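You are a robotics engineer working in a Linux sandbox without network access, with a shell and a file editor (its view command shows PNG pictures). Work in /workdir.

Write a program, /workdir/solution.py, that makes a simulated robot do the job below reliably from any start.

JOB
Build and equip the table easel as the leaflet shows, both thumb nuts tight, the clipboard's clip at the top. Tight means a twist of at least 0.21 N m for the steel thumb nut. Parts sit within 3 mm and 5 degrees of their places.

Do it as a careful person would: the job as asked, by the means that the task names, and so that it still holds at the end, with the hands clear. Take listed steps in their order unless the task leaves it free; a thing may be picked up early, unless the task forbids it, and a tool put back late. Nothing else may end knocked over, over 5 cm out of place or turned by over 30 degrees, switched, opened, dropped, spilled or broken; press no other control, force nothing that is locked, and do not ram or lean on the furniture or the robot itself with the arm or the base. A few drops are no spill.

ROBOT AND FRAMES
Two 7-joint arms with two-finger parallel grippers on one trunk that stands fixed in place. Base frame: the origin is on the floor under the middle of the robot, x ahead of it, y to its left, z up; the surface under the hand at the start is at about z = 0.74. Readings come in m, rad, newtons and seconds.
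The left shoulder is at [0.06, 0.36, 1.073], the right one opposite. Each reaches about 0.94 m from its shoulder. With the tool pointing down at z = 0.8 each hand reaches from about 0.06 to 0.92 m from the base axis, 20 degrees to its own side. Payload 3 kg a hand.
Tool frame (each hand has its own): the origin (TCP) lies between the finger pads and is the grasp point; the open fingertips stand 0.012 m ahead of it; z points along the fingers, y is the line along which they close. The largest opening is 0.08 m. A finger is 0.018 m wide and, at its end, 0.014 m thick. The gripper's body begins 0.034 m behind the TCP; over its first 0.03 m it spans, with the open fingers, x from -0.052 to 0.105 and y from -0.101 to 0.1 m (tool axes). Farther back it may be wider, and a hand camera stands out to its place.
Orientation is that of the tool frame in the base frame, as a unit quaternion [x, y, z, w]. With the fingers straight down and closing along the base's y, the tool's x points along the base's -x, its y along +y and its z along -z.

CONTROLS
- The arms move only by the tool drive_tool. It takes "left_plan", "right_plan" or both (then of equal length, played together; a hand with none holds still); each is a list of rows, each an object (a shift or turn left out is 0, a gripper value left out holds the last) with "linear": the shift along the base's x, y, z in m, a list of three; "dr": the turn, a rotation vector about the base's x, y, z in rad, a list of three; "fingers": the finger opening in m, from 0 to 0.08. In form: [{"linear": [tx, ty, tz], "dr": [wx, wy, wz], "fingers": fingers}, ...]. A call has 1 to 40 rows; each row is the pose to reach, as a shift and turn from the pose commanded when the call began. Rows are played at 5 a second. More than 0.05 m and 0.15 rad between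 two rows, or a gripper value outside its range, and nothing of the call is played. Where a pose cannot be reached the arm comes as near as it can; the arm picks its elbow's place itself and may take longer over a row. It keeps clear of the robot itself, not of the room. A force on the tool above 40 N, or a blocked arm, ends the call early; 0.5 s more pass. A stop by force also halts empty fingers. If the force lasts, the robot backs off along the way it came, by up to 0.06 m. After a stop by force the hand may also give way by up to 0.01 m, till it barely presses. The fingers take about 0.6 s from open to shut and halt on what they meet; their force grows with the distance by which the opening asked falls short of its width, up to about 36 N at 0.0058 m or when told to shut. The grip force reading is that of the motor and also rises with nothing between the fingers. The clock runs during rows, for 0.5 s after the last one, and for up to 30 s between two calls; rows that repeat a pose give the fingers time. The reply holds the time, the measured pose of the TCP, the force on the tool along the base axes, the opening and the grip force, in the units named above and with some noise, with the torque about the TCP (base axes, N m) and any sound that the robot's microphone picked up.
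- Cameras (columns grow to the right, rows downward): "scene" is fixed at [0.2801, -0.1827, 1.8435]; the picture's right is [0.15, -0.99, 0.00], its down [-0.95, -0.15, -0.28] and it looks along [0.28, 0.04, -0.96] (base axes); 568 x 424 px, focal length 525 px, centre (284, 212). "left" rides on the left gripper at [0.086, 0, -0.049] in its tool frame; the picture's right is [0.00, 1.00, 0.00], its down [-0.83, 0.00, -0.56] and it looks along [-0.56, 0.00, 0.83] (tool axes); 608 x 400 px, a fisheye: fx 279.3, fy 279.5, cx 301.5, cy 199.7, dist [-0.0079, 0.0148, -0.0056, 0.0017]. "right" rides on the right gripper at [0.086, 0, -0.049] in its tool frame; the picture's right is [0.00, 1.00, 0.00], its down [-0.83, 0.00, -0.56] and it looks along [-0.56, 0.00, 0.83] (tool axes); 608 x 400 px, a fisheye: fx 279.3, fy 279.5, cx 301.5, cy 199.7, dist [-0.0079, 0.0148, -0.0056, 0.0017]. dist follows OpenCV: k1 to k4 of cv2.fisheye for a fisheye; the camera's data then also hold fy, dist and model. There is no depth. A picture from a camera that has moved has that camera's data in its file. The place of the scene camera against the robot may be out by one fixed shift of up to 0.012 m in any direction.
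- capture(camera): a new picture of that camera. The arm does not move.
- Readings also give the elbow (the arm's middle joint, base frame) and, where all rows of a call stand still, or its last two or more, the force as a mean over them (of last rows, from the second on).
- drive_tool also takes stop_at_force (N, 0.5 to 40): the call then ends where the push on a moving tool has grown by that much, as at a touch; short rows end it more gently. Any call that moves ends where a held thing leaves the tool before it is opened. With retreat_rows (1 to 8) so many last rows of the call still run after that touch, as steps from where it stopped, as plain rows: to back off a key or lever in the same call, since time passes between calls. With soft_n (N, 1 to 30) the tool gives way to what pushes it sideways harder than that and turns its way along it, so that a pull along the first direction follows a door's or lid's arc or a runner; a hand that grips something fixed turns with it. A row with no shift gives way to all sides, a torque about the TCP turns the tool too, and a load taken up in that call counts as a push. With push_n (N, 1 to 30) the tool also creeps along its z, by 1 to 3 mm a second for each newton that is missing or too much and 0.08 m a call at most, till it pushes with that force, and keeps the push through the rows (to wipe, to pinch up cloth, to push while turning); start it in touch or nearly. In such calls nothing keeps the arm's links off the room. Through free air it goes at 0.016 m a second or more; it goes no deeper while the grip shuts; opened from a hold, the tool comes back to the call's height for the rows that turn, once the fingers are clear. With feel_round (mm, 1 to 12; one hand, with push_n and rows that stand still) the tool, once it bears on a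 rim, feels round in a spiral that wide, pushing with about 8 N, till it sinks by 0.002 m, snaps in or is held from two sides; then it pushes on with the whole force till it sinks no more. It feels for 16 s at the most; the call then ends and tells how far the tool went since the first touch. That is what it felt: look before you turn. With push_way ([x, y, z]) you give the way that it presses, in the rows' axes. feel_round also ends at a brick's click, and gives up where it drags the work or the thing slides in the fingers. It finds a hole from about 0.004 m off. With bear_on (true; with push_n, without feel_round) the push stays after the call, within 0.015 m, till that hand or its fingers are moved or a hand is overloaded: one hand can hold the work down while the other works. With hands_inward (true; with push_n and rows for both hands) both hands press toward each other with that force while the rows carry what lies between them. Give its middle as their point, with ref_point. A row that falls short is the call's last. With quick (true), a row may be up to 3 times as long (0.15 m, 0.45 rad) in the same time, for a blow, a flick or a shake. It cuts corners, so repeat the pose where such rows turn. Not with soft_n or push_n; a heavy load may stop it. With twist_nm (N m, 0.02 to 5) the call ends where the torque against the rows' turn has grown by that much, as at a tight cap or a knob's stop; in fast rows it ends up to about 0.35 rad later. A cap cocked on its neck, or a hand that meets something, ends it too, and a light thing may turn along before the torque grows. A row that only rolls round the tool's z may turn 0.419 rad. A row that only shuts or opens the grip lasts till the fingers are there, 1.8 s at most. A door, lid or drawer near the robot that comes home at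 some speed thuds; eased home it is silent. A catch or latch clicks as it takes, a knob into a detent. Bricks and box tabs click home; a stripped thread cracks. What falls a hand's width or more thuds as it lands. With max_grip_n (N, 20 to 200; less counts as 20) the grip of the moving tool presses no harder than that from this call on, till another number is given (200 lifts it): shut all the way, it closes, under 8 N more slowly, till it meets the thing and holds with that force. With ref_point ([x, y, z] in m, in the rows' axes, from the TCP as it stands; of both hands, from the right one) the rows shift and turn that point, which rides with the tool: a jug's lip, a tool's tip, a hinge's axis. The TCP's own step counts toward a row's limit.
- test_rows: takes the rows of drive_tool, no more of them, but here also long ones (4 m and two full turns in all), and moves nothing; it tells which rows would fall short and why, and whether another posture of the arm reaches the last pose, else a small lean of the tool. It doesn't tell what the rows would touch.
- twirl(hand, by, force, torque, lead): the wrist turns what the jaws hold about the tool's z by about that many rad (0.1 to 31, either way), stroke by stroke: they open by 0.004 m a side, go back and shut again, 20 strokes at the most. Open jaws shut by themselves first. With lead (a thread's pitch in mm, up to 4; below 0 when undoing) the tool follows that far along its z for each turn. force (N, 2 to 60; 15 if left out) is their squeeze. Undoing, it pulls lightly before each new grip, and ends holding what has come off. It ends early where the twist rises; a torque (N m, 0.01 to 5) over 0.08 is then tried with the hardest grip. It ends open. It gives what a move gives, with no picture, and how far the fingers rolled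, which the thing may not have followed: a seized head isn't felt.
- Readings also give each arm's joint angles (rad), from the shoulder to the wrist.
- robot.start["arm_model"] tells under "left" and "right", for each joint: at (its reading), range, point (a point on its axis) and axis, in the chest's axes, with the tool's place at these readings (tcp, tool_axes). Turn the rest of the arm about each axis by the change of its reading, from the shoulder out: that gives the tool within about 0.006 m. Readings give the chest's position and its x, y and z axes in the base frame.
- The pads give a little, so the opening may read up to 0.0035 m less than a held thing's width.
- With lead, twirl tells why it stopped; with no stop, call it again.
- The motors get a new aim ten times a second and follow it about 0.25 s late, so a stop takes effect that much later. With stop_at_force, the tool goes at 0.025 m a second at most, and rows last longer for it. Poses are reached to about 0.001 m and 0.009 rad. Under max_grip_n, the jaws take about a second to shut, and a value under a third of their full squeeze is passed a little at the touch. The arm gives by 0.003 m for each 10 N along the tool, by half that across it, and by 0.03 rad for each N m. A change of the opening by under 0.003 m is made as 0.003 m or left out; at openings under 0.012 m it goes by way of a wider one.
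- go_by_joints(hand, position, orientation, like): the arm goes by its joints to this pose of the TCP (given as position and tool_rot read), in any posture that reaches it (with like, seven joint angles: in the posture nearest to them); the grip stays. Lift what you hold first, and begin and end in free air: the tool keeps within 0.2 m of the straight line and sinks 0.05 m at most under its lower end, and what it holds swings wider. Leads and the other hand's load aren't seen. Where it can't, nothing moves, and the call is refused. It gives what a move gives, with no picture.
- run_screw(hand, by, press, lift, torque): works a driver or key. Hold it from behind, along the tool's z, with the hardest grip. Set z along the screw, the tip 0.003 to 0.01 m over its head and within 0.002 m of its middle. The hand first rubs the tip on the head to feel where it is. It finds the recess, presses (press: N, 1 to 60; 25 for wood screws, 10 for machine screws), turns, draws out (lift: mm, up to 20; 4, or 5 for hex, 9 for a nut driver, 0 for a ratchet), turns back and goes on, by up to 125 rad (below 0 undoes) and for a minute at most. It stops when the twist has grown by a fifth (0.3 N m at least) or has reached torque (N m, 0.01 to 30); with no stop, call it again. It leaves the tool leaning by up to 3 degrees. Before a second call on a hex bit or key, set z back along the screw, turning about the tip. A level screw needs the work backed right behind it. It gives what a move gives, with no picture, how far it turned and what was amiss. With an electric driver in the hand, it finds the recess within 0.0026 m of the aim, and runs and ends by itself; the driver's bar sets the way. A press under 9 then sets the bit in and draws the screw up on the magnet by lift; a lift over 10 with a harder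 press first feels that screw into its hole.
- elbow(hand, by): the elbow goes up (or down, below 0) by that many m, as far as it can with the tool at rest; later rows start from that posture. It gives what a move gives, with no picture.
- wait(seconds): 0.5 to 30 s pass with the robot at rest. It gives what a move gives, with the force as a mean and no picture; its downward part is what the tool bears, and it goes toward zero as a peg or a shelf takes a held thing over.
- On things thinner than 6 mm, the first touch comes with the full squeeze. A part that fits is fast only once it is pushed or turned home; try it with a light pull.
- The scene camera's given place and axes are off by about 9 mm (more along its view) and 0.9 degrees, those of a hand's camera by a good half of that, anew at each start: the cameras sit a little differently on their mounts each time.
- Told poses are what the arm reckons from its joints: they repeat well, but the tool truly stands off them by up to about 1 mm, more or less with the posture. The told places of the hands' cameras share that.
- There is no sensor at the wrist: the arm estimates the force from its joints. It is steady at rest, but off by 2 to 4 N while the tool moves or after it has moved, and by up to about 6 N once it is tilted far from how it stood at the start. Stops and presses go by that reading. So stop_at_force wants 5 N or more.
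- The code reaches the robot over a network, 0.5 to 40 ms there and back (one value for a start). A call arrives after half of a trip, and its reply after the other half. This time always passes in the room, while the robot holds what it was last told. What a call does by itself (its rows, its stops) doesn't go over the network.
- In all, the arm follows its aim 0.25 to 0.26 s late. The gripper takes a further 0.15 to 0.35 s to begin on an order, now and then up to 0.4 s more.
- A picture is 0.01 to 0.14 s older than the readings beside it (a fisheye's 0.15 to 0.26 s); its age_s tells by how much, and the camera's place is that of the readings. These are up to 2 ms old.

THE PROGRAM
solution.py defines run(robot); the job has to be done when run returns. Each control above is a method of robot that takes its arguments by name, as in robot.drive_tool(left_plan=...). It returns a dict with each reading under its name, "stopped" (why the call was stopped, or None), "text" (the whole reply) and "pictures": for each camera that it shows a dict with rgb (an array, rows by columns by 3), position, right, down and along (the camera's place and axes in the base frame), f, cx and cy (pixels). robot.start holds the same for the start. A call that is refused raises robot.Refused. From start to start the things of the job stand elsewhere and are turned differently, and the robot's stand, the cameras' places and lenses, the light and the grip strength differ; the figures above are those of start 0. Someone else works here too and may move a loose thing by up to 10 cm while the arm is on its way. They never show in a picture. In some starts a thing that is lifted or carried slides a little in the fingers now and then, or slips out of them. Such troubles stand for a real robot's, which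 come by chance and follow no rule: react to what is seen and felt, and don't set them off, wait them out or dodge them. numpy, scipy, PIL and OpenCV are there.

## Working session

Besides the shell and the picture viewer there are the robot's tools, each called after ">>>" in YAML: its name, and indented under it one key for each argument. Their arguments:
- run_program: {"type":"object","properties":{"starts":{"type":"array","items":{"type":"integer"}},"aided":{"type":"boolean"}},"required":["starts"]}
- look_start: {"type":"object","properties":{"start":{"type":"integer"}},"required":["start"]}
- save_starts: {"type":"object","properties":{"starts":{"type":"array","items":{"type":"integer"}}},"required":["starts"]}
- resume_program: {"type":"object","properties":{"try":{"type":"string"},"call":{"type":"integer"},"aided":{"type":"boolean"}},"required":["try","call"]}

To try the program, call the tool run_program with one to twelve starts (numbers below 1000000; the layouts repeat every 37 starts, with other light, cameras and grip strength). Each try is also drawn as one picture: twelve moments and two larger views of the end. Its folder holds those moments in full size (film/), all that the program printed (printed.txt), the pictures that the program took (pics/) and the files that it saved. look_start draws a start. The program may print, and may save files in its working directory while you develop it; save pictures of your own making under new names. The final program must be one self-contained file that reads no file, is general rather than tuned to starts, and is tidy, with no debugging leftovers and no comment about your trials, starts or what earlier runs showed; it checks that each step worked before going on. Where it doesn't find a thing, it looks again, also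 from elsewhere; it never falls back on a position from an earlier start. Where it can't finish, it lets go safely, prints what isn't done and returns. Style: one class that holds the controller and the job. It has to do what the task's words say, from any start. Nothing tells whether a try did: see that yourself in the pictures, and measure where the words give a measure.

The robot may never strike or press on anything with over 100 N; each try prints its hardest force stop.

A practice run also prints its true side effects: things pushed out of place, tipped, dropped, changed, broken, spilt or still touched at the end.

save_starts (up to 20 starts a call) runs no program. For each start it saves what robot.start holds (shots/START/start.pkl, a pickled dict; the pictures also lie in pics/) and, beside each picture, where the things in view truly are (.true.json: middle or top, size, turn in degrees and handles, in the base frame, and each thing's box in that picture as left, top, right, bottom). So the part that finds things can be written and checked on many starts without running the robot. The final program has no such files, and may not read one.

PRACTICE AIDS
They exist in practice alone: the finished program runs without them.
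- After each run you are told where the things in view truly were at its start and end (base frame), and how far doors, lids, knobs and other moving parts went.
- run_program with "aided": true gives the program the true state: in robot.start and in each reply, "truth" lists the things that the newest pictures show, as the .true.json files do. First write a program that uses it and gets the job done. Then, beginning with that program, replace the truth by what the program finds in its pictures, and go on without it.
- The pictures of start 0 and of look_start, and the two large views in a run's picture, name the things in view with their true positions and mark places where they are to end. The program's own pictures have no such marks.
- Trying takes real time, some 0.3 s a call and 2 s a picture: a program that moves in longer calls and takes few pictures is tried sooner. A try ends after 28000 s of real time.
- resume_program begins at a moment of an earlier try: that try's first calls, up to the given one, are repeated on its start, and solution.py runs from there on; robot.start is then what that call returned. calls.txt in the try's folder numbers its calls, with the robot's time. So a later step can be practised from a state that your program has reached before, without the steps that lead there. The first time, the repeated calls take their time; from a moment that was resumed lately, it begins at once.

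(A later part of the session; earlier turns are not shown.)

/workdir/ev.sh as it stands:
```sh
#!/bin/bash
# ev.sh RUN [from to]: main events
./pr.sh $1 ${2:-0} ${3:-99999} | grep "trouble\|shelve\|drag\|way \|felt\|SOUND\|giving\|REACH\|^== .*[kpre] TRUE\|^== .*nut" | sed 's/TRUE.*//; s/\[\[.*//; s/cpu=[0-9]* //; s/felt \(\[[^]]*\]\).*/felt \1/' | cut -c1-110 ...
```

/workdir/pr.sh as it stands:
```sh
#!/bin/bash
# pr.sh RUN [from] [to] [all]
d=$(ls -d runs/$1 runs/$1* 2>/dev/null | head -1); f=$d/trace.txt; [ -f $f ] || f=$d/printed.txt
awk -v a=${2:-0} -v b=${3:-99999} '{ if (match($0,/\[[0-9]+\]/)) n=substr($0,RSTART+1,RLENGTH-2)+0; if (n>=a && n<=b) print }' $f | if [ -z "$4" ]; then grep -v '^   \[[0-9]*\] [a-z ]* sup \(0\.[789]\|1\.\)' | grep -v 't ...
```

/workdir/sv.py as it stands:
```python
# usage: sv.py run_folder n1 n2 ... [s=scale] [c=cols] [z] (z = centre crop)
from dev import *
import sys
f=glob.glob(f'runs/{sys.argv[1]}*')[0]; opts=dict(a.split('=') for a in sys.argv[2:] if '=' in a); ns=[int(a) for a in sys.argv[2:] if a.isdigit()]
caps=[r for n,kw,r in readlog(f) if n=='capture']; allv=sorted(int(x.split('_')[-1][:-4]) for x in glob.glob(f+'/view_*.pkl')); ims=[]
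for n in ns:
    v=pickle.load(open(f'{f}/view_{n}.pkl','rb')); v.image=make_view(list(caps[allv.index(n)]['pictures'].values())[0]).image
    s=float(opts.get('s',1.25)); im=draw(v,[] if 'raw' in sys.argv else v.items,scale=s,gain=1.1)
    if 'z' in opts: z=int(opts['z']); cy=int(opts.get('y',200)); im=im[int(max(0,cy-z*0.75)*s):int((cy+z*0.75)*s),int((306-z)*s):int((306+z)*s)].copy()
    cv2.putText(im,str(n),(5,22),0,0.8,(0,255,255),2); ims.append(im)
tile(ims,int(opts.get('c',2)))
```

```bash
cd /workdir; cat devfoot.py x1.py; ./ev.sh 036_start22 | tail -40
```

```text
# ================================================================ DEV
import pickle, time, os, traceback, base64
np.set_printoptions(precision=2, suppress=True, linewidth=200)
STATE=None; DROPS=(); NDROPS=3; SEED=0
_out=open('trace.txt','w'); _print=print
def print(*a,**k):
    _print(*a,file=_out,flush=True)
    if str(a[0]).startswith(('not done','The easel','giving')): _print(*a)
class Recorder:
    def __init__(s, robot, n=0):
        s._r=robot; s.start=robot.start; s.Refused=robot.Refused; s.n=n; s.f=open('log.pkl','wb'); pickle.dump(('start',{},robot.start),s.f); s.last=robot.start; s.truth=robot.start.get('truth')
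    def __getattr__(s, name):
        def call(**kw):
            s.n+=1
            r=getattr(s._r,name)(**kw); pickle.dump((name,kw,r),s.f); s.f.flush()
            if 'left_position' in r: s.last=r
            if r.get('pictures') and r.get('truth'): s.truth=r['truth']
            if (r.get('stopped') and not kw.get('stop_at_force')) or any('out of reach' in k for k in r): print(f'   [{s.n}] {name} stopped:',(r.get('stopped') or 'REACH')[:110])
            snd=[(k,v) for k,v in r.items() if 'sound' in k or 'heard' in k]
            if snd: print(f'   [{s.n}] SOUND',snd)
            return r
        return call
def mm(T): return np.r_[T[:3,3]*1000, untwist(T)[3:]/DEG].round(2)
def six(v): return np.r_[v[:3]*1000,v[3:]/DEG].round(2)
def draw(view,items,scale=2,gain=1.2):
    im=cv2.resize(np.clip(view.image[...,::-1]*gain,0,255).astype(np.uint8),None,fx=scale,fy=scale,interpolation=cv2.INTER_CUBIC)
    for edges,col in items:
        for u in project(view,edges[:,:3]):
            cv2.circle(im,tuple(int(round(((x+0.5)*scale-0.5)*16)) for x in u),12,col,-1,cv2.LINE_AA,4)
    return np.ascontiguousarray(im[::-1,::-1])
DEVNAMES={'washer':'washer','nut':'nut','peg':'peg','tape':'tape','yellow':'yellow cup','blue':'blue cup'}
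class Dev(EaselJob):
    def __init__(s,robot):
        if STATE:
            n,d=pickle.loads(base64.b64decode(STATE)); s.astray=[]; s.searched=[]; s.__dict__.update(d); s.restored=s.restored if isinstance(s.restored,list) else []; s.robot=Recorder(robot,n); s.relink(); [setattr(a,"aimed",getattr(a,"aimed",a.tool)) for a in s.arms]
        else: super().__init__(Recorder(robot))
    def relink(s):
        for t in s.things:
            if t.joint: t.joint=next(j for j in JOINTS if j.name==t.joint.name)
    def save(s,tag):
        pickle.dump((s.robot.n,{k:v for k,v in s.__dict__.items() if k not in('robot',)}),open(f'state_{s.robot.n}.pkl','wb')); print(f'== [{s.robot.n}] t={s.robot.last.get("time_s",0):.0f} cpu={time.process_time():.0f}',tag)
    def look(s,arm):
        v=super().look(arm); v.n=s.robot.n; v.items=[]
        pickle.dump(Record(**{**vars(v),'image':None}),open(f'view_{v.n}.pkl','wb'))
        return v
    def trace(s,tag,*a):
        if a and isinstance(a[0],Record):
            view,model,found,prior,others=a
            print(f'   [{view.n}] {tag:9s} sup {found.support:.2f} n {found.count:.0f} d',mm(inv(prior)@found.T),)
            view.items.append((visible_edges(view,model,found.T,others),[(0,0,255),(0,255,0),(255,255,0),(255,0,255)][len(view.items)%4]))
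            pickle.dump(Record(**{**vars(view),'image':None}),open(f'view_{view.n}.pkl','wb'))
        elif tag=='DONE':
            if not hasattr(s,'saved'): s.saved=set()
            if a[0] in s.saved or not s.mounted(a[0]): return
            s.saved.add(a[0]); t=s.mounted(a[0])[0]; s.save(a[0]+' '+s.versus(t))
        elif tag=='found': print(f'   [{s.robot.n}] found',*a,s.versus(Record(kind=a[0],T=s.stand@pose(a[1][:3]/1000)@turn(*a[1][3:]*DEG))))
        elif tag=='shelve': print(f'   [{s.robot.n}]',tag,*a[:4])
        else: print(f'   [{s.robot.n}]',tag,*[six(x) if isinstance(x,np.ndarray) and x.shape==(6,) and tag in('error','after','seated','sits','step','felt') else x for x in a])
    def from_truth(s):
        for t in s.robot.start['truth']:
            for k,kind in DEVNAMES.items():
                if k in t['name']:
                    c=np.array(t['centre']); l=apply(inv(s.stand),c)
                    R=turn(y=-t['tilt']*DEG) if l[0]<-0.205 or t['tilt']>80 else turn(x=-t['tilt']*DEG)
                    s.things.append(Record(kind=kind,T=pose(c)@R@pose(-middle_of(kind)),seat=None, joint=None))
    def versus(s,t):
        c=apply(t.T,middle_of(t.kind)); xs=[x for x in s.robot.truth or [] if t.kind.split()[0] in x['name']]
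        if not xs: return ''
        x=min(xs,key=lambda x:norm(x['centre']-c)); return f"TRUE d={((c-x['centre'])*1000).round(1)} tilt {x['tilt']} vs {angle_between(t.T[:3,2],UP)/DEG:.0f}"
    def find_missing(s):
        m=s.missing()
        try: super().find_missing()
        except RuntimeError as e:
            if 'not found' in str(e):
                s.nf=getattr(s,'nf',0)+1
                if s.nf>=1: print('giving up (dev):',e); raise KeyError('dev stop')
            raise
        if m: s.save('found')
    def recover(s):
        print(f'   [{s.robot.n}] recover'); super().recover(); s.save('recovered')
    def follow(s,arm,goal,fingers=None):
        if not hasattr(s,'drops'):
            s.rng=np.random.default_rng(int(s.robot.start['left_position'][0]*1e6)+SEED); s.drops={}
            for k in (s.rng.choice(DROPS,min(NDROPS,len(DROPS)),replace=False) if DROPS else ()): s.drops[str(k)]=int(s.rng.integers(1,3 if k in('cheek','washer','nut','slat','peg') else 2))
            print('DROPS',s.drops)
        k=arm.load and arm.load.kind
        if k in s.drops and k in DROPS:
            s.drops[k]-=1
            if s.drops[k]==0:
                poses=[arm.tool]+s.route(arm,goal,arm.opening); rows=paced(poses,[0.012]*len(poses)); share=s.rng.uniform(0.1,0.9); i=max(1,int(len(rows)*share))
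                s.drive(arm,rows[:i])
                print(f'   [{s.robot.n}] INJECT drop {k} share {share:.2f} at',mm(inv(s.stand)@arm.load.T))
                thing,arm.load=arm.load,None
                more=(rows[i:]+rows[-1:]*5)[:5]
                if k=='cheek': more=[shift(z=0.01*n)@T for n,T in enumerate(more)]
                s.drive(arm,more,min(0.08,arm.opening+0.008)); arm.load=thing
                s.drive(arm,[arm.aimed]*4,0)
        super().follow(arm,goal,fingers)
    def advance(s,joint):
        if getattr(s,'cur',None)!=joint.name: s.cur=joint.name; s.n0=s.robot.n
        if s.robot.n-s.n0>(330 if joint.kind=='nut' else 230) or s.robot.n>1250 and not STATE: print('giving up (dev): too long'); s.save('stop'); raise KeyError('dev stop')
        return super().advance(joint)
    def slide_plate(s,*a):
        super().slide_plate(*a); s.save('slid')
def run(robot):
    Dev(robot).run()
== [73] t=205 left cheek ;trouble: the cheek slipped out of the fingers;giving up (dev): not found: cheek;
```

```bash
cd /workdir; ./pr.sh 036_start22 70 160 | head -80; ls runs/036_start22 | head -30 | tr '\n' ' '
```

```text
== [73] t=205 cpu=67 left cheek TRUE d=[ 0.4 0.7 -0.9] tilt 0 vs 0
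 [81] drive_tool stopped: stopped in row 5 (right hand): the held thing left the tool
trouble: the cheek slipped out of the fingers
 [82] recover
== [83] t=231 cpu=77 recovered
 [89] closer cheek sup 0.58 n 140 d [ 0. 0. 0. 0. -0. 0.]
 [89] closer cheek sup 0.41 n 191 d [ 0. -0. 0. -0. 0. -0.]
 [129] closer cheek sup 0.18 n 42 d [-0. 0. 0. 0. -0. -0.]
 [131] closer cheek sup 0.18 n 40 d [ 0. 0. 0. 0. -0. 0.]
 [133] closer cheek sup 0.18 n 46 d [ 0. 0. 0. -0. 0. 0.]
 [135] closer cheek sup 0.16 n 35 d [ 0. 0. 0. -0. 0. -0.]
giving up (dev): not found: cheek
calls.txt film film.png log.pkl pics printed.txt solution.py state_51.pkl state_73.pkl state_83.pkl trace.txt view_100.pkl view_102.pkl view_105.pkl view_107.pkl view_110.pkl view_112.pkl view_114.pkl view_116.pkl view_118.pkl view_120.pkl view_123.pkl view_125.pkl view_127.pkl view_129.pkl view_13.pkl view_131.pkl view_133.pkl view_135.pkl view_137.pkl 
```

```bash
cd /workdir; cat src/c_vision2.py src/h_job.py
```

```text
# ---------------------------------------------------------------- loose parts

# Colours as log(red / green) and log(blue / green) against the mat's, and how far they may stray.
TINTS = {"washer": (-0.11, 0.19, 0.1), "nut": (-0.11, 0.19, 0.14), "peg": (0.68, 0.02, 0.36), "tape": (-0.39, -0.02, 0.15),
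         "yellow cup": (0.11, -0.9, 0.42), "blue cup": (-0.5, 0.66, 0.3)}
ROUND, CUPS = set(TINTS), ("yellow cup", "blue cup")
# Besides upright, the ways in which a long part may come to lie: its turns about x and y in degrees.
TUMBLES = {"cheek": [(90, 0), (-90, 0)], "bar": [(0, 90), (32, 0), (-32, 0)], "slat": [(32, 0), (-32, 0)],
           "ledge": [(0, -90), (32, 0), (-32, 0)], "clipboard": [(32, 0), (-32, 0)]}


def middle_of(kind):
    corners = np.vstack([s.corners for s in SHAPES[kind].solids])
    return (corners.min(0) + corners.max(0)) / 2


def floor_under(point, solids, above=0.2):
    """The height of the first solid below a point that is raised by so much."""
    return point[2] + above - first_hit(point + above * UP, -UP[None], solids)[0][0]


def compare(view, solids):
    """For every second pixel: the solid that should be seen there, its colour and whether that is strange for the solid.

    The first solid is the mat.  Broad solids are the flat floors.
    """
    height, width = view.image.shape[:2]
    pixels = grid(np.arange(0, height, 2), np.arange(0, width, 2))[:, ::-1]
    ways = rays(view, pixels)
    depth, index = first_hit(view.T[:3, 3], ways, solids)
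    valid = in_frame(view, pixels) & (depth < 0.45) & np.isinf(first_hit(view.T[:3, 3], ways, view.blinds, 2 * MM)[0])
    red, green, blue = np.log(view.image[::2, ::2] + 8).transpose(2, 0, 1)
    glare = green - cv2.medianBlur((green * 40).astype(np.uint8), 31) / 40
    colours = np.stack([red - green, blue - green, 0.2 * glare], -1).reshape(-1, 3)
    mat = valid & (index == 0)
    colours[:, :2] -= np.median(colours[mat, :2], 0) if mat.sum() > 500 else (0.19, -0.34)
    strange = np.zeros(len(pixels), np.float32)
    for i in np.unique(index[valid]):
        here = valid & (index == i)
        strange[here] = norm(colours[here] - np.median(colours[here], 0), axis=1)
    broad = np.array([s.radius > 0.19 and np.ptp(s.corners[:, 2]) < 0.05 for s in solids])
    return Record(size=green.shape, ways=ways, depth=depth, valid=valid, tints=colours[:, :2], broad=valid & broad[index],
                  strange=cv2.morphologyEx(strange.reshape(green.shape), cv2.MORPH_OPEN, np.ones((3, 3))).ravel())


def strange_patches(view, solids, kinds):
    """Patches that have the colour of one of the kinds and not that of the solid which should be seen there.

    The lower a patch's odds, the likelier it is a part: one of the right size, near, on a broad floor.
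    """
    seen, patches = compare(view, solids), []
    for kind in kinds:
        mask = (seen.strange > 0.06) & (norm(seen.tints - TINTS[kind][:2], axis=1) < TINTS[kind][2])
        mask = cv2.morphologyEx(mask.reshape(seen.size).astype(np.uint8), cv2.MORPH_CLOSE, np.ones((3, 3)))
        count, labels = cv2.connectedComponents(mask)
        usual = (SHAPES[kind].solids[0].radius * 1.4) ** 2
        for label in range(1, count):
            here = (labels.ravel() == label) & seen.valid
            depth, ways = seen.depth[here], seen.ways[here]
            area = np.sum((2 * depth / view.f[0]) ** 2)
            if 0.2 < area / usual < 6:
                way = unit(ways.mean(0))
                level = np.median(view.T[2, 3] + depth * ways[:, 2]) + min(middle_of(kind)[2], 20 * MM)
                spot = view.T[:3, 3] + way * (level - view.T[2, 3]) / min(way[2], -0.1)
                odds = abs(np.log(area / usual)) + 3 * np.median(depth) + 1 - np.mean(seen.broad[here])
                patches.append(Record(kind=kind, spot=spot, odds=odds))
    return patches


def resting(kind, rotation, spot, floor):
    """The pose of a part that is turned so, has its middle over the spot and touches the floor."""
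    T = pose(spot) @ rotation @ pose(-middle_of(kind))
    return shift(z=floor - min(apply(T, s.corners)[:, 2].min() for s in SHAPES[kind].solids)) @ T


def showing(views, spot, solids):
    """The three nearest of the views that show a spot."""
    around = [s for s in solids if clearance(spot[None], [s]) > 3 * MM]
    able = [view for view in views if in_frame(view, project(view, spot), 12) and norm(view.T[:3, 3] - spot) < 0.42
            and not hidden(view.T[:3, 3], spot[None], view.blinds + around, 0)[0]]
    return sorted(able, key=lambda view: norm(view.T[:3, 3] - spot))[:3]


def identify(kind, spot, views, solids, may_tilt=True, span=12 * MM):
    """The pose of a round part near a spot: upright, unless it fits clearly better at a tilt."""
    model, near = SHAPES[kind], [s for s in solids if clearance(spot[None], [s], 0.1) < 0.1]
    floors = {round(floor_under(spot + offset, near, 0.02), 3) for offset in grid(*[steps(span, span)] * 2, [0])}
    floors = [z for z in floors if abs(z - spot[2]) < 0.05]
    if not floors or not views:
        return Record(T=pose(spot), support=0.0, count=0)
    shifts = grid(*[steps(span, span / 8)] * 2, [0])
    stands = floors + [z - 9 * MM for z in floors if kind == "peg"]
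    poses = search(views, model, [resting(kind, np.eye(4), spot, z) for z in stands], shifts, near)
    upright = best_fit(views, model, poses, (3, 3, 0.7, 0.5, 0.5, 0), near)
    if upright.support > 0.92 or not may_tilt:
        return upright
    tilts = [turn(z=a) @ turn(y=tilt) for tilt in np.array([15, 35, 55, 72, 90, 125] if kind not in CUPS else [12, 24, 90]) * DEG
             for a in np.linspace(0, 2 * np.pi, int(6 + 24 * np.sin(tilt)), endpoint=False)] + [turn(y=np.pi)] * (kind == "nut")
    shifts = grid(*[steps(span, span / 6)] * 2, steps(3 * MM, 3 * MM))
    poses = search(views, model, [resting(kind, R, spot, min(floors)) for R in tilts], shifts, near, keep=12, plain=0.12)
    tilted = best_fit(views, model, poses + [upright.T], (4, 4, 4, 12, 12, 0), near, (3, 2, 2, 1.5))
    if kind in ("washer", "tape") and tilted.T[2, 2] < 0:
        tilted.T = tilted.T @ overturned(kind)
    return tilted if tilted.support > upright.support + 0.05 else upright


def relief(solids, centre):
    """A function that gives the height of the solids at points near a centre."""
    eye, offsets = centre + 50 * UP, steps(0.3, 3 * MM)
    ways = unit(grid(offsets, offsets, [-50]))
    heights = np.maximum(eye[2] + first_hit(eye, ways, solids)[0] * ways[:, 2], centre[2] - 0.3).reshape(len(offsets), -1)
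    heights = ndimage.maximum_filter(heights, 3).astype(np.float32)
    return lambda points: sample(heights, (points - centre + 0.3)[..., 1::-1] / (3 * MM))


def landings(thing, views, solids):
    """Poses near the last one in which a long part would rest on the solids: for each way to lie, the best at covering strange colours."""
    middle, skin = apply(thing.T, middle_of(thing.kind)), SKINS[thing.kind] - middle_of(thing.kind)
    ground, places = relief(solids, middle), middle * (1, 1, 0) + grid(*[steps(0.128, 0.008)] * 2, [0])
    signs = [(np.clip(seen.strange / 0.08 - 1, -1.0 * seen.broad, 1) * seen.valid).astype(np.float32).reshape(seen.size)
             for seen in (compare(view, solids) for view in views)]

    def landing(T):
        points = apply(T, skin[::1 + len(skin) // 120])
        slopes = apply(turn(z=yaw_of(T)), grid(*[steps(0.42, 0.07)] * 2, [0]))
        rises = (slopes @ points.T).astype(np.float32)
        heights = (ground(places[:, None] + points)[:, None] - (rises + points[:, 2].astype(np.float32))).max(2)
        middles, best = places + heights.min(1)[:, None] * UP, heights.argmin(1)
        cloud = middles[:, None] + 0.85 * (points + rises[best, :, None] * UP)
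        score = sum(sample(sign, project(view, cloud) / 2).sum(1) for sign, view in zip(signs, views))
        i = score.argmax()
        return Record(score=score[i], T=pose(middles[i]) @ align(UP, unit(UP - slopes[best[i]])) @ T @ pose(-middle_of(thing.kind)))

    poses = []
    for tumble in np.array([(0, 0)] + TUMBLES[thing.kind]) * DEG:
        found = [landing(turn(z=yaw) @ turn(*tumble)) for yaw in yaw_of(thing.T) + steps(54, 6) * DEG]
        poses += [one.T for one in sorted(found, key=lambda one: -one.score)[:3 if tumble.any() else 5]]
    return poses


def trace_long_part(thing, views, solids):
    """Fits for a long part that has been shifted, has sunk onto its pins or has fallen from where it was last."""
    model, middle, fits = SHAPES[thing.kind], middle_of(thing.kind), []
    poses = landings(thing, views, solids) + [shift(z=-depth) @ thing.T for depth in np.arange(0, 0.04, 0.008)]
    for T in poses:
        turned = [about(apply(T, middle), turn(z=a)) @ T for a in steps(6, 2) * DEG]
        turned = search(views, model, turned, grid(*[steps(0.021, 0.003)] * 2, [0]), solids, width=2.5, keep=2)
        fits.append(best_fit(views, model, turned, (6, 6, 6, 8, 8, 4), solids, (8, 6, 4, 3, 2, 1.5)))
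    return fits


def room_around(frame, solids):
    """A function that tells how far points in a frame lie from the solids, as seen from above."""
    free = np.ones((1400, 1400), np.uint8)
    for s in solids:
        corners = apply(inv(frame), s.corners)[:, 1::-1] / MM + 700
        cv2.fillConvexPoly(free, cv2.convexHull(corners.round().astype(np.int32)), 0)
    gaps = cv2.distanceTransform(free, cv2.DIST_L2, 5) * MM
    return lambda points: sample(gaps, points[..., 1::-1] / MM + 700)
    # ------------------------------------------------------------ the job

    def is_done(self, joint):
        return bool(self.mounted(joint.name)) and (joint.kind != "nut" or joint.name in self.tight)

    def hampers(self, thing, seat):
        """Whether a loose thing lies on the plate where it is in the way of another of its kind."""
        return thing.seat is not None and (thing.kind not in ROUND or norm((thing.T - seat)[:2, 3]) < 0.035)

    def advance(self, joint):
        """Takes the next step toward a joint: the joint itself, or whatever it needs first."""
        while self.doubted and not any(arm.load for arm in self.arms):
            thing = self.doubted.pop()
            self.verify(thing, thing.joint, [])
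        self.find_missing()
        things, seat = self.loose(joint.kind) or self.mounted(joint.name), self.seat_of(joint)
        things = [thing for thing in things if self.hampers(thing, seat)] or things
        held = [arm.load for arm in self.arms if arm.load]

        def servable():
            return self.fitting(things[0], self.seat_of(joint), self.seat_of(joint), without=things + self.mounted(joint.name))

        def direct():
            return [plan for plan in (self.fitting(thing, self.seat_of(joint)) for thing in things) if plan]

        if held:
            held[0].tries += 1
            plan = held[0].kind == joint.kind and held[0].tries < 3 and not self.doubted and self.fitting(held[0], seat)
            return self.mount(joint, plan) if plan else self.put_away(held[0])
        for thing in self.loose(joint.kind):
            if norm((thing.T - seat)[:3, 3]) < 8 * MM and self.misfit(thing, joint) < 0.8:
                return self.verify(thing, joint, [])
        for thing in self.things if joint.hosts and joint.kind != "clipboard" else []:
            if thing.kind == "clipboard" and thing.seat is not None:
                return self.put_away(thing)
        if joint.kind in ("slat", CUPS[0]) and self.restored.count(joint.kind) < 2 and self.plate_offset(self.stand) > 3 * MM:
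            self.restored.append(joint.kind)
            return self.restore_plate()
        if self.rescue(joint):
            return None
        if joint.kind in ("bar", "washer", "nut") and self.overreach(joint, self.plate) > 0.705 or not servable():
            return self.bring_in_reach(joint, servable)
        if self.mounted(joint.name):
            return self.tighten(self.mounted(joint.name)[0])
        plans = direct()
        if plans:
            return self.mount(joint, min(plans, key=lambda plan: plan.cost))
        grippable = [thing for thing in things if self.plan(thing, thing.T)]
        if any(thing.kind not in ROUND and thing.T[2, 2] < 0.7 and self.turn_up(thing, seat) or self.relay(thing, seat)
               for thing in grippable):
            return None
        if any(self.unblock(thing) for thing in things if not any(thing is other for other in grippable)):
            return None
        if not grippable and self.plate_offset(self.stand) > 0.02:
            return self.restore_plate()
        arms = [arm for arm in self.arms if any(self.plan(thing, thing.T, arms=[arm]) for thing in grippable)]
        return self.bring_in_reach(joint, direct, arms)

    def put_away(self, thing):
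        """Sets a thing down anywhere free."""
        if not self.shelve(thing, self.arms, lambda spot: True):
            raise RuntimeError(f"there is no place for the {thing.kind}")

    def recover(self):
        """After a failed step: notes what has left the fingers, draws the hands back and looks for the plate if it has gone."""
        for arm in self.arms:
            if not arm.parked:
                self.drive(arm, [arm.aimed] * 3)
                if arm.load:
                    try:
                        self.measure_load(arm, self.look(arm))
                    except RuntimeError:
                        self.put_away(arm.load)
                cramped = self.gap(arm, arm.tool, arm.opening, self.solids()) < 4 * MM
                if (self.astray or cramped) and (arm.tool - self.stand)[2, 3] < 0.17:
                    self.go(arm, shift(z=0.07 if self.astray else 0.03) @ arm.tool, stride=8 * MM)
        if self.astray:
            self.measure_easel(self.look_at(apply(self.plate, (0, -0.04, 0)), 0.3, unlike=self.astray[1:]), 0.1)

    def persist(self, step, finished, patience=10):
        """Repeats a step till it has done its work, recovering from each failure."""
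        failures = 0
        for _ in range(5 * patience):
            if finished():
                return
            try:
                if failures:
                    self.recover()
                step()
            except (RuntimeError, self.robot.Refused) as trouble:
                print("trouble:", trouble)
                failures += 1
                if failures >= patience:
                    break
        raise RuntimeError("a step failed too often")

    def inspect(self):
        """Looks at the finished easel and checks the parts that lie in the open."""
        views = []
        for target in ((0.02, -0.13, 0.03), (-0.02, 0.02, 0.08)):
            views.insert(0, self.look_at(apply(self.plate, target), 0.22, unlike=[view.T[:3, 2] for view in views]))
            self.measure_easel(views[0])
        for thing in self.mounted():
            if thing.kind in ("peg", "clipboard", "tape", *CUPS):
                self.verify(thing, thing.joint, showing(views, apply(thing.T, middle_of(thing.kind)), self.solids(thing)))
        self.checked = True

    def next_joint(self):
        return next((joint for joint in JOINTS if not self.is_done(joint)), None)

    def finish(self):
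        """Lets go of whatever is held and takes both hands away."""
        for arm in self.arms:
            for step in (self.recover, lambda: arm.load and self.put_away(arm.load), lambda: self.park(arm)):
                try:
                    step()
                except (RuntimeError, self.robot.Refused) as trouble:
                    print("trouble:", trouble)

    def run(self):
        try:
            self.persist(self.find_kit, lambda: self.ready, 3)
            for _ in range(len(JOINTS) + 16):
                joint = self.next_joint()
                if joint:
                    self.persist(lambda: self.advance(joint), lambda: self.next_joint() is not joint)
                    self.trace("DONE", joint.name)
                else:
                    self.persist(self.inspect, lambda: self.checked or self.next_joint(), 3)
        except (RuntimeError, self.robot.Refused) as trouble:
            print("giving up:", trouble)
        if self.ready:
            self.finish()
        undone = [joint.name for joint in JOINTS if not self.is_done(joint)]
        print("not done: " + ", ".join(undone) if undone else "The easel is built and equipped.")


def run(robot):
    EaselJob(robot).run()
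```

```bash
cd /workdir; cat src/e_control.py
```

```text
# ---------------------------------------------------------------- the robot and its job

class EaselJob:
    """Drives the robot, keeps track of the parts and builds the easel.

    A step that fails raises RuntimeError with the reason.
    """

    def __init__(self, robot):
        self.robot = robot
        start = robot.start
        self.arms = []
        for name, side in (("left", 1), ("right", -1)):
            shoulder = start["chest position"] + np.array(start["arm_model"][name]["point"][0]) @ start["chest axes"]
            self.arms.append(Record(name=name, side=side, shoulder=shoulder, load=None, parked=False))
        self.stand = self.plate = None
        self.things, self.lost, self.doubted, self.tight = [], [], [], set()
        self.searched, self.astray, self.restored = [], [], []
        self.ready = self.checked = False
        self.note(start)
        for arm in self.arms:
            arm.aimed, arm.mount = arm.tool, inv(arm.tool) @ make_view(start["pictures"][arm.name]).T

    # ------------------------------------------------------------ moving

    def note(self, reply):
        for arm in self.arms:
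            rotation = Rotation.from_quat(reply[arm.name + "_tool_rot"]).as_matrix()
            arm.tool = pose(reply[arm.name + "_position"], rotation)
            arm.opening = reply[arm.name + "_gripper_width"]
            arm.force = np.array(reply[arm.name + "_wrist_force"])
            arm.moment = np.array(reply[arm.name + "_moment"])
            arm.joints = np.array(reply[arm.name + "_joint angles"])
            if arm.load:
                arm.load.T = arm.tool @ arm.load.in_hand
        if "thud" in reply.get("heard", ""):
            self.doubt_all()
        return reply

    def drive(self, arm, poses, fingers=None, **options):
        """Plays the poses as rows.  Gives the reason if the arm was stopped.

        Rows count from the pose last commanded.  The readings scatter about that, so they correct it only a little at a time.
        """
        arm.parked = False
        while poses:
            rows = []
            for T in poses[:40]:
                rotation = untwist(T @ inv(arm.aimed))[3:]
                if norm(rotation) > 2.9:
                    break
                rows.append({"linear": (T - arm.aimed)[:3, 3].tolist(), "dr": rotation.tolist()})
            if fingers is not None:
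                rows[0]["fingers"] = float(np.clip(fingers, 0, OPEN))
            reply = self.note(self.robot.drive_tool(**{arm.name + "_plan": rows}, **options))
            last, poses, fingers = poses[len(rows) - 1], poses[len(rows):], None
            lag = untwist(inv(last) @ arm.tool)
            cut_short = reply["stopped"] or "push_n" in options or norm(lag[:3]) > 2.5 * MM
            arm.aimed = last if poses and not reply["stopped"] else arm.tool if cut_short else last @ twist(lag / 4)
            if arm.load and ("left the tool" in str(reply["stopped"]) or arm.opening < arm.load.width - 4 * MM):
                thing, arm.load = arm.load, None
                self.forget(thing)
                self.go(arm, shift(z=0.03) @ arm.tool, stride=0.01, fingers=thing.width + 0.01)
                raise RuntimeError(f"the {thing.kind} slipped out of the fingers")
            if reply["stopped"]:
                return reply["stopped"]
            if any("out of reach" in key for key in reply):
                return "out of reach"
        return None

    def go(self, arm, *goals, stride=0.04, rest=2, **options):
        """Goes through the goals in straight lines and comes to rest."""
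        poses, start = [], arm.tool
        for goal in goals:
            poses += between(arm, start, goal, stride) + [goal]
            start = goal
        return self.drive(arm, poses + [start] * (rest - 1), **options)

    def set_fingers(self, arm, opening, **options):
        self.drive(arm, [arm.aimed] * 3, opening, **options)

    def solids(self, *without):
        """All that stands in the way, but for the things named and those in the hands."""
        skip = {id(thing) for thing in (*without, *(arm.load for arm in self.arms))}
        placed = [s for thing in self.things if id(thing) not in skip for s in moved(thing.T, SHAPES[thing.kind].solids)]
        return moved(self.stand, STAND.solids + [TABLE_TOP]) + moved(self.plate, PLATE.solids) + placed

    def gap(self, arm, T, opening, solids, limit=0.015):
        """What the hand and its load have to spare at a pose, up to a limit."""
        room = leeway(arm, T, opening, solids, limit)
        return min(room, distance(arm.load.kind, T @ arm.load.in_hand, solids, limit)) if arm.load else room

    def skim(self, arm, way, level, opening, solids):
        """The way between its two ends, raised to the level and over all that lies beneath; None if that isn't free or in reach."""
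        flat, heights = [shift(z=-T[2, 3]) @ T for T in way], []

        def in_reach(efforts):
            able = np.isfinite(np.r_[strain(arm, way[0]), efforts])
            return len(able) == 1 or able[able.argmax():].all()

        if not in_reach(np.min([strain(arm, shift(z=level + rise) @ np.array(flat)) for rise in (0, 0.05, 0.1)], 0)[2:-2]):
            return None
        ends = [(T, max(self.gap(arm, T, opening, solids) - 0.5 * MM, 1.5 * MM)) for T in (way[0], way[-1])]

        def apart(T, end):
            return norm((T - end)[:3, 3]) + 0.1 * norm(untwist(T @ inv(end))[3:])

        def free(T, margin):
            return self.gap(arm, T, opening, solids) >= min(margin, *(room + 0.1 * apart(T, end) for end, room in ends))

        for T in flat:
            low, high = level, level if free(shift(z=level) @ T, 13 * MM) else level + 0.192
            while high - low > 4 * MM:
                middle = (low + high) / 2
                low, high = (low, middle) if free(shift(z=middle) @ T, 13 * MM) else (middle, high)
            heights.append(high + (SAG.get(arm.load.kind, 0) if arm.load else 0))
        heights[0], heights[-1] = max(heights[0], way[0][2, 3]), max(heights[-1], way[-1][2, 3])
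        steps_apart = np.abs(np.subtract.outer(*[np.arange(len(way))] * 2))
        heights = np.max(np.array(heights) - 0.018 * np.maximum(steps_apart - 1, 0), 1)
        heights = np.minimum(np.maximum.accumulate(heights), np.maximum.accumulate(heights[::-1])[::-1])
        corners = [way[0]] + [shift(z=z) @ T for z, T in zip(heights, flat)] + [way[-1]]
        dense = [T for A, B in zip(corners, corners[1:]) if apart(A, B) > 1e-6 for T in between(arm, A, B, 0.012, 0.065)]
        inner = [T for T in dense if min(apart(T, end) for end, _ in ends) > 0.02]
        if in_reach([strain(arm, T) for T in inner]) and all(free(T, 3 * MM) for T in inner):
            return dense or [way[-1]]
        return None

    def route(self, arm, goal, opening):
        """A free way to the goal: for an empty hand well above the table, for a load where a fall would do least harm."""
        solids, start = self.solids(), arm.tool
        lower, higher = sorted((start[2, 3], goal[2, 3]))
        span, halfway = norm((goal - start)[:2, 3]), (start + goal)[:3, 3] / 2
        levels = [lower] if arm.load else [max(higher, min(self.stand[2, 3] + 0.1, higher + 0.2 * span)), lower]
        recesses = apply(self.plate, np.array([joint.seat[:3, 3] for joint in JOINTS if joint.kind in CUPS]))
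        detours = [apply(inv(self.stand), halfway + share * np.cross(UP, (goal - start)[:3, 3])) for share in (0.3, -0.3, 0.55, -0.55)]
        detours = apply(self.stand, np.clip(detours, (-0.17, -0.43, -1), (0.1, 0.36, 1)))

        def harm(poses):
            spots = np.array(poses)[:, :3, 3]
            return np.sum(spots[:, 2] - lower + 0.01) + 0.08 * np.sum(norm((spots[:, None] - recesses)[..., :2], axis=2) < 0.045)

        for back, swerve, level in grid((0, 0.04, 0.1, 0.2), (0, 0.5, -0.5), levels):
            via = halfway + back * unit((arm.shoulder - halfway) * (1, 1, 0))
            choices, found = [(via, share) for share in ((0.5, 0.9, 0.1) if arm.load and not swerve else (0.5,))], []
            if arm.load and not back and not swerve and span > 0.15 and lower < self.stand[2, 3] + 0.12:
                choices += [(detour, 0.5) for detour in detours]
            for spot, share in choices:
                middle = pose(spot, (turn(z=swerve) @ blend(arm, start, goal, 0.5, share))[:3, :3])
                way = [start] + between(arm, start, middle, 0.012, 0.065) + between(arm, middle, goal, 0.012, 0.065)
                found.append(self.skim(arm, way, level, opening, solids))
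            if any(found):
                return min(filter(None, found), key=harm)
        raise RuntimeError(f"the {arm.name} hand has no free way")

    def travel(self, arm, goal, fingers=None):
        """Takes a hand to a pose round all that is known, once the other hand is out of its way."""
        for other in self.arms:
            if not other.parked and (other is not arm or abs(arm.joints[2]) > 1.4 and not arm.load):
                self.park(other)
        self.follow(arm, goal, fingers)

    def follow(self, arm, goal, fingers=None):
        """Goes along a free way, the slower the less room there is, as the arm cuts corners."""
        opening, solids = max(fingers or 0, arm.opening), self.solids()
        poses = [arm.tool] + self.route(arm, goal, opening)
        strides = [max(6 * MM, self.gap(arm, T, opening, solids, 0.025 if arm.load else 0.045)) for T in poses]
        stopped = self.drive(arm, paced(poses, strides) + [goal] * 3, fingers)
        if stopped:
            raise RuntimeError(f"the {arm.name} hand didn't arrive: {stopped}")

    def park(self, arm):
        """Takes a hand aside.  There its elbow, which drifts as the arm works, is set upright again."""
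        aside = tool_pose((0.62, 0.53 * arm.side, 0.98), -UP, 0)
        self.follow(arm, aside)
        if abs(arm.joints[2]) > 0.4 and not arm.load:
            with contextlib.suppress(self.robot.Refused):
                self.note(self.robot.go_by_joints(hand=arm.name, position=aside[:3, 3].tolist(), orientation=[0, 1, 0, 0],
                                                  like=[0.3 * arm.side, 0.25, 0, 2.0, 0, 0.9, 0.3 * arm.side]))
                arm.aimed = arm.tool
        arm.parked = True

    # ------------------------------------------------------------ looking

    def look(self, arm):
        view = make_view(self.robot.capture(camera=arm.name)["pictures"][arm.name])
        view.tool, view.T = arm.tool, arm.tool @ arm.mount
        view.blinds = moved(arm.tool, finger_solids(arm.opening) + [PALM])
        return view

    def viewpoint(self, arms, target, distance, steep=0.7, unlike=()):
        """An arm and a pose from which its camera sees the target, from above rather, and not along the ways given."""
        solids, options = self.solids(), []
        for arm in arms:
            ray = arm.mount[:3, 2] + 0.15 * arm.mount[:3, 1]
            turns = np.array([turn(z=heading) @ turn(y=lean) @ DOWN for heading, lean in grid(np.arange(0, 360, 30), steps(36, 12)) * DEG])
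            ways = turns[:, :3, :3] @ unit(ray)
            turns[:, :3, 3] = target - distance * ways - turns[:, :3, :3] @ arm.mount[:3, 3]
            cost = 2 * strain(arm, turns) + steep * np.arccos(-ways[:, 2].clip(-1, 1)) + np.arccos(-turns[:, 2, 2].clip(-1, 1))
            cost += 0.05 * norm(turns - arm.tool, axis=(1, 2)) + 0.3 * arm.parked + 3 * bool(arm.load)
            cost += sum(4 * np.maximum(0.7 - norm(ways - way, axis=1), 0) for way in unlike)
            options += [(c, arm, T) for c, T in zip(cost, turns) if np.isfinite(c)]
        for _, arm, T in sorted(options, key=lambda option: option[0]):
            blocked = hidden((T @ arm.mount)[:3, 3], target[None], [s for s in solids if clearance(target[None], [s]) > 3 * MM], 0)
            if not blocked[0] and self.gap(arm, T, OPEN, solids) > 8 * MM:
                return arm, T
        return None

    def look_at(self, target, distance, arms=None, **wishes):
        """A new view of the target; it comes from farther away if need be."""
        for extra in (0, 0.05, 0.12, 0.2):
            found = self.viewpoint(arms or self.arms, np.asarray(target), distance + extra, **wishes)
            if found:
                arm, T = found
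                self.travel(arm, T, None if arm.load else OPEN)
                return self.look(arm)
        raise RuntimeError("a place is out of the cameras' reach")

    def find_kit(self):
        """Finds the plate from above, then the cameras' true places on the hands."""
        kit = joined((np.eye(4), PLATE), *((T, SHAPES[kind]) for kind, T in RACKED))
        racked = kit.solids[len(PLATE.solids):]
        for x, y in ((0.46, 0.2), (0.54, 0.3), (0.42, 0.14)):
            views = []
            for arm in self.arms:
                self.go(arm, tool_pose((x, y * arm.side, 1.06), -UP, -0.25 * arm.side), rest=3, fingers=OPEN)
            for arm in self.arms:
                views.append(self.look(arm))
                self.find_fingertips(arm, views[-1])
            guess = plate_guess(views, 0.765)
            poses = search(views, kit, [guess @ turn(z=a) for a in steps(12, 1.5) * DEG], grid(*[steps(0.06, 0.005)] * 2, [0]), width=2)
            found = best_fit(views, kit, poses, (15, 15, 10, 0.3, 0.3, 2), reaches=(6, 4, 3, 2))
            if found.support > 0.45:
                break
        else:
            raise RuntimeError("the kit wasn't found")
        self.stand = self.plate = levelled(found.T)
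        self.things = [Record(kind=kind, T=self.stand @ T, seat=None, joint=None) for kind, T in RACKED + [("leaflet", place(140, -70))]]
        results, seen = [], []
        for arm, view in zip(self.arms, views):
            target = apply(self.plate, (-0.02, 0.04 * arm.side - 0.04, 0))
            shown = [view]
            for _ in range(2):
                shown.append(self.look_at(target, 0.24, [arm], unlike=[v.T[:3, 2] for v in shown[1:]]))
            results.append(calibrate(shown, self.plate, moved(self.plate, racked)))
            if results[-1].support < 0.6:
                raise RuntimeError(f"the {arm.name} camera couldn't be calibrated")
            arm.mount = results[-1].mount
            seen += shown
        change = levelled((results[0].T + results[1].T) / 2) @ inv(self.stand)
        self.stand = self.plate = change @ self.stand
        for thing in self.things:
            thing.T = change @ thing.T
        poses = [self.stand @ place(170, -70, 0, yaw) for yaw in steps(9, 1.5)]
        poses = search(seen, LEAFLET, poses, grid(steps(0.06, 0.004), steps(0.18, 0.004), [0]), self.solids(self.things[-1]), width=2)
        found = best_fit(seen, LEAFLET, poses, (10, 10, 0.5, 0.1, 0.3, 2), self.solids(self.things[-1]), (6, 4, 3, 2))
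        if found.support > 0.5:
            self.things[-1].T = found.T
        self.ready = True

    def find_fingertips(self, arm, view):
        """Shifts the camera on its mount so that the fingertips are where it sees them."""
        bare = Record(**{**vars(view), "blinds": []})
        poses = search([bare], FINGERTIPS, [arm.tool], grid(*[steps(0.021, 0.0015)] * 3), width=2)
        found = best_fit([bare], FINGERTIPS, poses, (3, 3, 3, 0.01, 0.01, 0.5))
        if found.support > 0.6:
            arm.mount = inv(found.T) @ view.T
            view.T = arm.tool @ arm.mount

    # ------------------------------------------------------------ finding loose parts

    def missing(self):
        wanted = [joint.kind for joint in JOINTS]
        return {kind for kind in wanted if wanted.count(kind) > sum(thing.kind == kind for thing in self.things)}

    def forget(self, thing):
        self.things = [other for other in self.things if other is not thing]
        self.doubted = [other for other in self.doubted if other is not thing]
        self.lost.append(thing)
        if thing.joint:
            self.tight.discard(thing.joint.name)

    def lay(self, thing, T):
        """Notes where a loose thing lies; on the plate it rides along.  A tilted round one gets a level y axis."""
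        if thing.kind in ROUND and abs(T[2, 2]) < 0.99:
            T = T @ turn(z=np.arctan2(T[2, 1], T[2, 0]))
        seat = inv(self.plate) @ T
        rides = clearance(apply(seat, middle_of(thing.kind))[None] * (1, 1, 0), PLATE.solids[:1]) < MM
        thing.T, thing.seat, thing.joint = T, seat if rides else None, None

    def adopt(self, kind, found, views):
        """Takes a fit for a missing part if it is sure or if a closer look bears it out."""
        def fits_in(T):
            others = [s for thing in self.things for s in moved(thing.T, SHAPES[thing.kind].solids)]
            middle = apply(T, middle_of(kind))
            return clearance(middle[None], others) > 2 * MM and clearance(middle[None], self.solids()) > -2 * MM

        if kind not in self.missing() or found.support < 0.55 or not fits_in(found.T):
            return
        spot = apply(found.T, middle_of(kind))
        views = showing(views, spot, self.solids())
        ways = [unit(spot - view.T[:3, 3]) for view in views]
        spread = max((angle_between(a, b) for a in ways for b in ways), default=0)
        if found.support < 0.88 or found.count < 30 or spread < 0.3 or found.T[2, 2] < 0.995:
            closer = []
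            for _ in range(2):
                closer.append(self.look_at(spot, 0.16 if kind in ROUND else 0.22, unlike=[view.T[:3, 2] for view in closer]))
                found = (identify(kind, spot, closer, self.solids(), span=8 * MM) if kind in ROUND
                         else fit(closer, SHAPES[kind], found.T, (4, 4, 4, 5, 5, 3), self.solids(), (6, 4, 3, 2, 1.5)))
                self.trace("closer " + kind, closer[0], SHAPES[kind], found, found.T, self.solids())
                if found.support < 0.55:
                    return
            if found.support < (0.64 if found.count > 80 else 0.7) or found.count < 36 or not fits_in(found.T):
                return
        self.trace("found", kind, mm(inv(self.stand) @ found.T), round(found.support, 2), round(found.count))
        self.things.append(Record(kind=kind))
        self.lay(self.things[-1], found.T)

    def spot_parts(self, views):
        """Adds the missing parts that the views show: first those that stand upright."""
        for thing in self.lost:
            if thing.kind in self.missing() - ROUND:
                near = sorted(views, key=lambda view: norm((view.T - thing.T)[:3, 3]))[:2]
                for found in sorted(trace_long_part(thing, near, self.solids()), key=lambda found: -found.support)[:4]:
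                    self.adopt(thing.kind, found, near)
        for may_tilt, least in ((False, 0.8), (True, 0.55)):
            solids, tried, fits = self.solids(), [], []
            patches = [patch for view in views for patch in strange_patches(view, solids, self.missing() & ROUND)]

            def close(patch, others, reach=15 * MM):
                return sum(other.kind == patch.kind and norm(other.spot - patch.spot) < reach for other in others)

            for patch in sorted(patches, key=lambda patch: patch.odds - 0.2 * close(patch, patches) + 0.5 * close(patch, self.searched)):
                if close(patch, tried, np.inf) < 14 and not close(patch, tried, 8 * MM):
                    tried.append(patch)
                    fits.append((patch.kind, identify(patch.kind, patch.spot, showing(views, patch.spot, solids), solids, may_tilt)))
            self.searched += tried * may_tilt
            for kind, found in sorted(fits, key=lambda item: -item[1].support * item[1].count / (item[1].count + 4))[:14]:
                if found.support > least and found.count > 12:
                    self.adopt(kind, found, views)

    def find_missing(self):
        """Looks where lost parts were last, then again and whether the plate has been pushed, then over the whole mat and beyond it."""
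        last = [apply(thing.T, middle_of(thing.kind)) for thing in self.lost]
        front = [(-120, -200), (-160, 0), (-150, 200), (-140, 400), (20, 277), (30, -230), (-150, -350)]
        wider = [(120, 420), (-120, 520), (100, 180), (-30, 0), (-210, 100), (-210, -100), (130, -200), (-120, -520), (60, -480)]
        for targets, distance in ((last, 0.2), (last, 0.28), (front, 0.26), (wider, 0.26), (front, 0.2)):
            views = []
            for target in targets if self.missing() else []:
                target = target if len(target) == 3 else apply(self.stand, np.array([*target, MAT]) * MM)
                target = np.r_[target[:2], max(self.stand[2, 3] + MAT * MM, floor_under(target, self.solids()))]
                views.append(self.look_at(target, distance))
            if views and distance == 0.28:
                with contextlib.suppress(RuntimeError):
                    self.measure_easel(views[0], 0.1)
                self.astray = []
            if views:
                self.spot_parts(views)
        if self.missing():
            raise RuntimeError("not found: " + ", ".join(sorted(self.missing())))
        self.lost, self.searched = [], []
```

```bash
cd /workdir; ./pr.sh 036_start22 73 90 all | head -40; cat runs/036_start22/printed.txt | tail -30 | cut -c1-200; cat st.py t1.py; python sv.py 036_start22 85 87 89 s=1
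```

```text
 [73] easel sup 0.97 n 395 d [ 0.06 0.3 -0.04 -0.1 -0. -0.07]
 [73] cheek sup 0.84 n 203 d [-1.14 0.07 0.56 0.14 0.4 0.13]
 [73] sits [-1.14 0.07 0.56 0.14 0.4 0.13]
== [73] t=205 cpu=67 left cheek TRUE d=[ 0.4 0.7 -0.9] tilt 0 vs 0
 [75] cheek sup 0.88 n 204 d [ 1.4 -1.24 0.47 0.14 -0.33 -0.14]
 [80] load sup 0.82 n 142 d [-0.13 -0.04 -0.08 0.31 -0.06 -0.14]
 [81] drive_tool stopped: stopped in row 5 (right hand): the held thing left the tool
trouble: the cheek slipped out of the fingers
 [82] recover
== [83] t=231 cpu=77 recovered
 [87] easel sup 0.88 n 328 d [ 1.25 0.73 -0.12 0.11 -0.17 0.03]
 [89] closer cheek sup 0.58 n 140 d [ 0. 0. 0. 0. -0. 0.]
 [89] closer cheek sup 0.41 n 191 d [ 0. -0. 0. -0. 0. -0.]

During handling of the above exception, another exception occurred:

Traceback (most recent call last):
  File "solution.py", line 2473, in run
    Dev(robot).run()
    ~~~~~~~~~~~~~~^^
  File "solution.py", line 2349, in run
    self.persist(lambda: self.advance(joint), lambda: self.next_joint() is not joint)
    ~~~~~~~~~~~~^^^^^^^^^^^^^^^^^^^^^^^^^^^^^^^^^^^^^^^^^^^^^^^^^^^^^^^^^^^^^^^^^^^^^
  File "solution.py", line 2312, in persist
    step()
    ~~~~^^
  File "solution.py", line 2349, in <lambda>
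    self.persist(lambda: self.advance(joint), lambda: self.next_joint() is not joint)
                         ~~~~~~~~~~~~^^^^^^^
  File "solution.py", line 2465, in advance
    return super().advance(joint)
           ~~~~~~~~~~~~~~~^^^^^^^
  File "solution.py", line 2238, in advance
    self.find_missing()
    ~~~~~~~~~~~~~~~~~^^
  File "solution.py", line 2439, in find_missing
    if s.nf>=1: print('giving up (dev):',e); raise KeyError('dev stop')
                                             ^^^^^^^^^^^^^^^^^^^^^^^^^^
KeyError: 'dev stop'
import sys; _a=sys.argv; sys.argv=_a[:1]
from dry import *
sys.argv=_a
def load(run,n):
    f=glob.glob(f'/workdir/runs/{run}*')[0]; i=int(f.split('start')[-1])%37
    j=dry(i); j.astray=[]; j.__dict__.update(pickle.load(open(f'{f}/state_{n}.pkl','rb'))[1])
    for t in j.things:
        if t.joint: t.joint=next(x for x in JOINTS if x.name==t.joint.name)
    return j
def why(j,w,P,table=None,every=False):
    for a in j.arms:
        S=j.solids(w)+moved(P,SHAPES[w.kind].solids); seen=0
        for i,g in enumerate(table or GRIPS[w.kind]):
            T=P@g.T; p=posture(a,T)
            if T[2,2]<-0.43 and abs(T[2,1])<0.4 and (j.jaws_for(a,T,g.width,S) or every) and p.stretch<0.75 and seen<14:
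                seen+=1; print(' ',a.name,i,'axis',T[:3,2],'cam',T[:3,0],'in part',g.T[:3,2],'strain',strain(a,T).round(2),'st %.3f bend %.2f roll %.2f sw %.2f'%(p.stretch,p.bend,p.roll,p.swivel),j.jaws_for(a,T,g.width,S),'lee %.1f'%(1000*leeway(a,T,g.width+4*MM,S)))
# t1.py RUN state views...
from st import *
from dev import readlog, tile, draw
f='runs/'+sys.argv[1]; L=readlog(f)
j=load(sys.argv[1],int(sys.argv[2]))
def view(n):
    v=pickle.load(open(f'{f}/view_{n}.pkl','rb')); v.image=make_view(list(L[n][2]['pictures'].values())[0]).image; return v
ch=j.lost[-1]; print(ch.kind,mm(inv(j.stand)@ch.T))
ns=list(map(int,sys.argv[3:]))
print([(t['centre'],t['tilt']) for t in L[ns[0]][2]['truth'] if ch.kind in t['name']])
for k in [[n] for n in ns]:
    views=[view(n) for n in k]; t0=time.process_time()
    fs=sorted(trace_long_part(ch,views,j.solids()),key=lambda f:-f.support)
    print(k,'cpu',time.process_time()-t0)
    for x in fs[:3]: print('  ',round(x.support,2),round(x.count),mm(inv(j.stand)@x.T),apply(x.T,middle_of(ch.kind))*1000)
pickle.dump(fs[0].T,open('v/lying.pkl','wb'))
tile([draw(v,[(visible_edges(v,SHAPES[ch.kind],fs[0].T,j.solids()),(0,255,0))],scale=1.2) for v in views],2)
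```

View /workdir/v/m1.png

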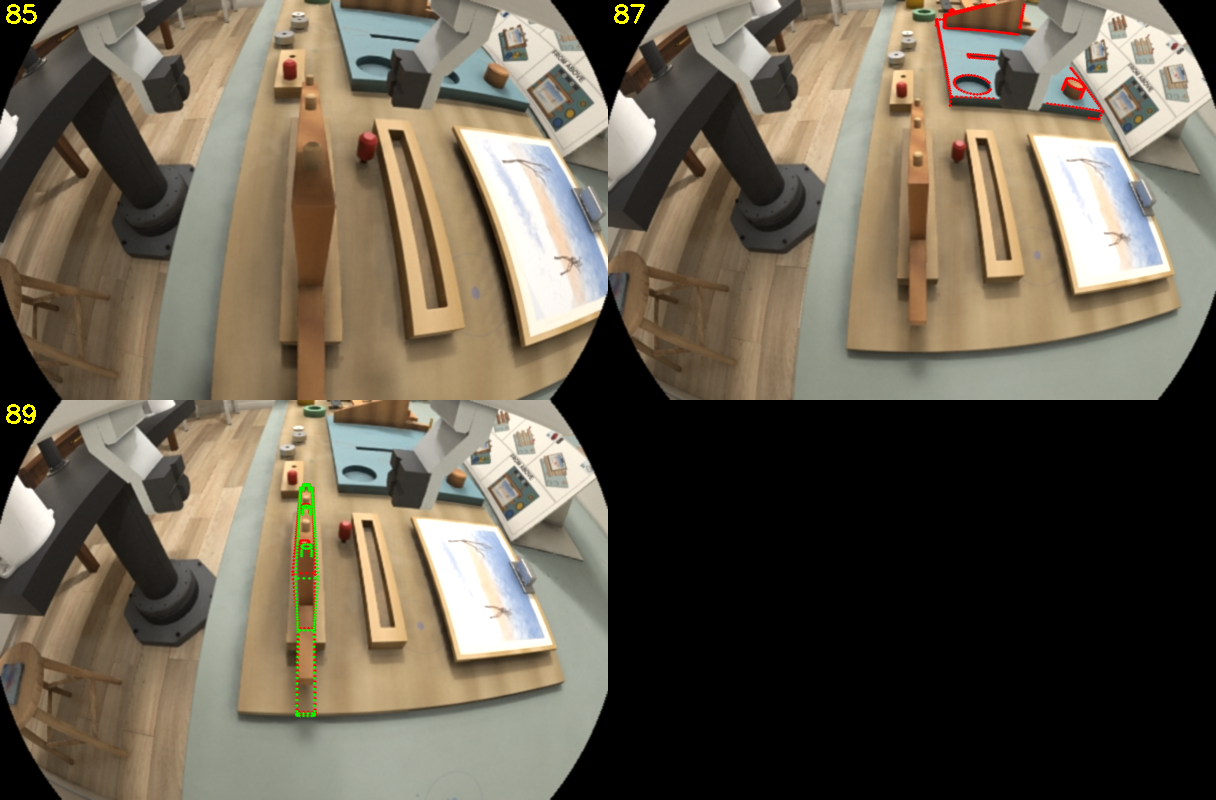

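```bash
cd /workdir; python t1.py 036_start22 83 85 87 2>&1 | tail -12; grep -i "cheek" runs/036_start22/printed.txt | head -5 | cut -c1-300
```

```text
cheek [-160.6 -299.3   50.2    0.    -0.9  -80.9]
[([0.785, -0.057, 0.802], 0), ([0.62, -0.486, 0.802], 0)]
[85] cpu 4.395427592
   0.55 76 [-158.6 -399.8   17.6    2.7    5.2  -90.9] [ 618.77 -540.05  817.14]
   0.49 99 [-165.2 -317.3   17.    -0.4   -3.1  -84.2] [ 611.07 -452.94  818.02]
   0.4 77 [-165.4 -291.7   24.4   -0.7    0.1  -85.8] [ 611.94 -428.47  825.11]
[87] cpu 4.338299521000001
   0.58 139 [-156.2 -367.8    8.2    2.6    3.   -90. ] [ 620.44 -507.14  808.07]
   0.54 128 [-162.9 -279.8   47.7   -0.7   -1.3  -86.7] [ 613.64 -416.05  848.59]
   0.47 113 [-173.5 -312.9   17.4   -2.9    1.5  -87.4] [ 605.13 -449.35  818.11]
giving up (dev): not found: cheek
RuntimeError: not found: cheek
```

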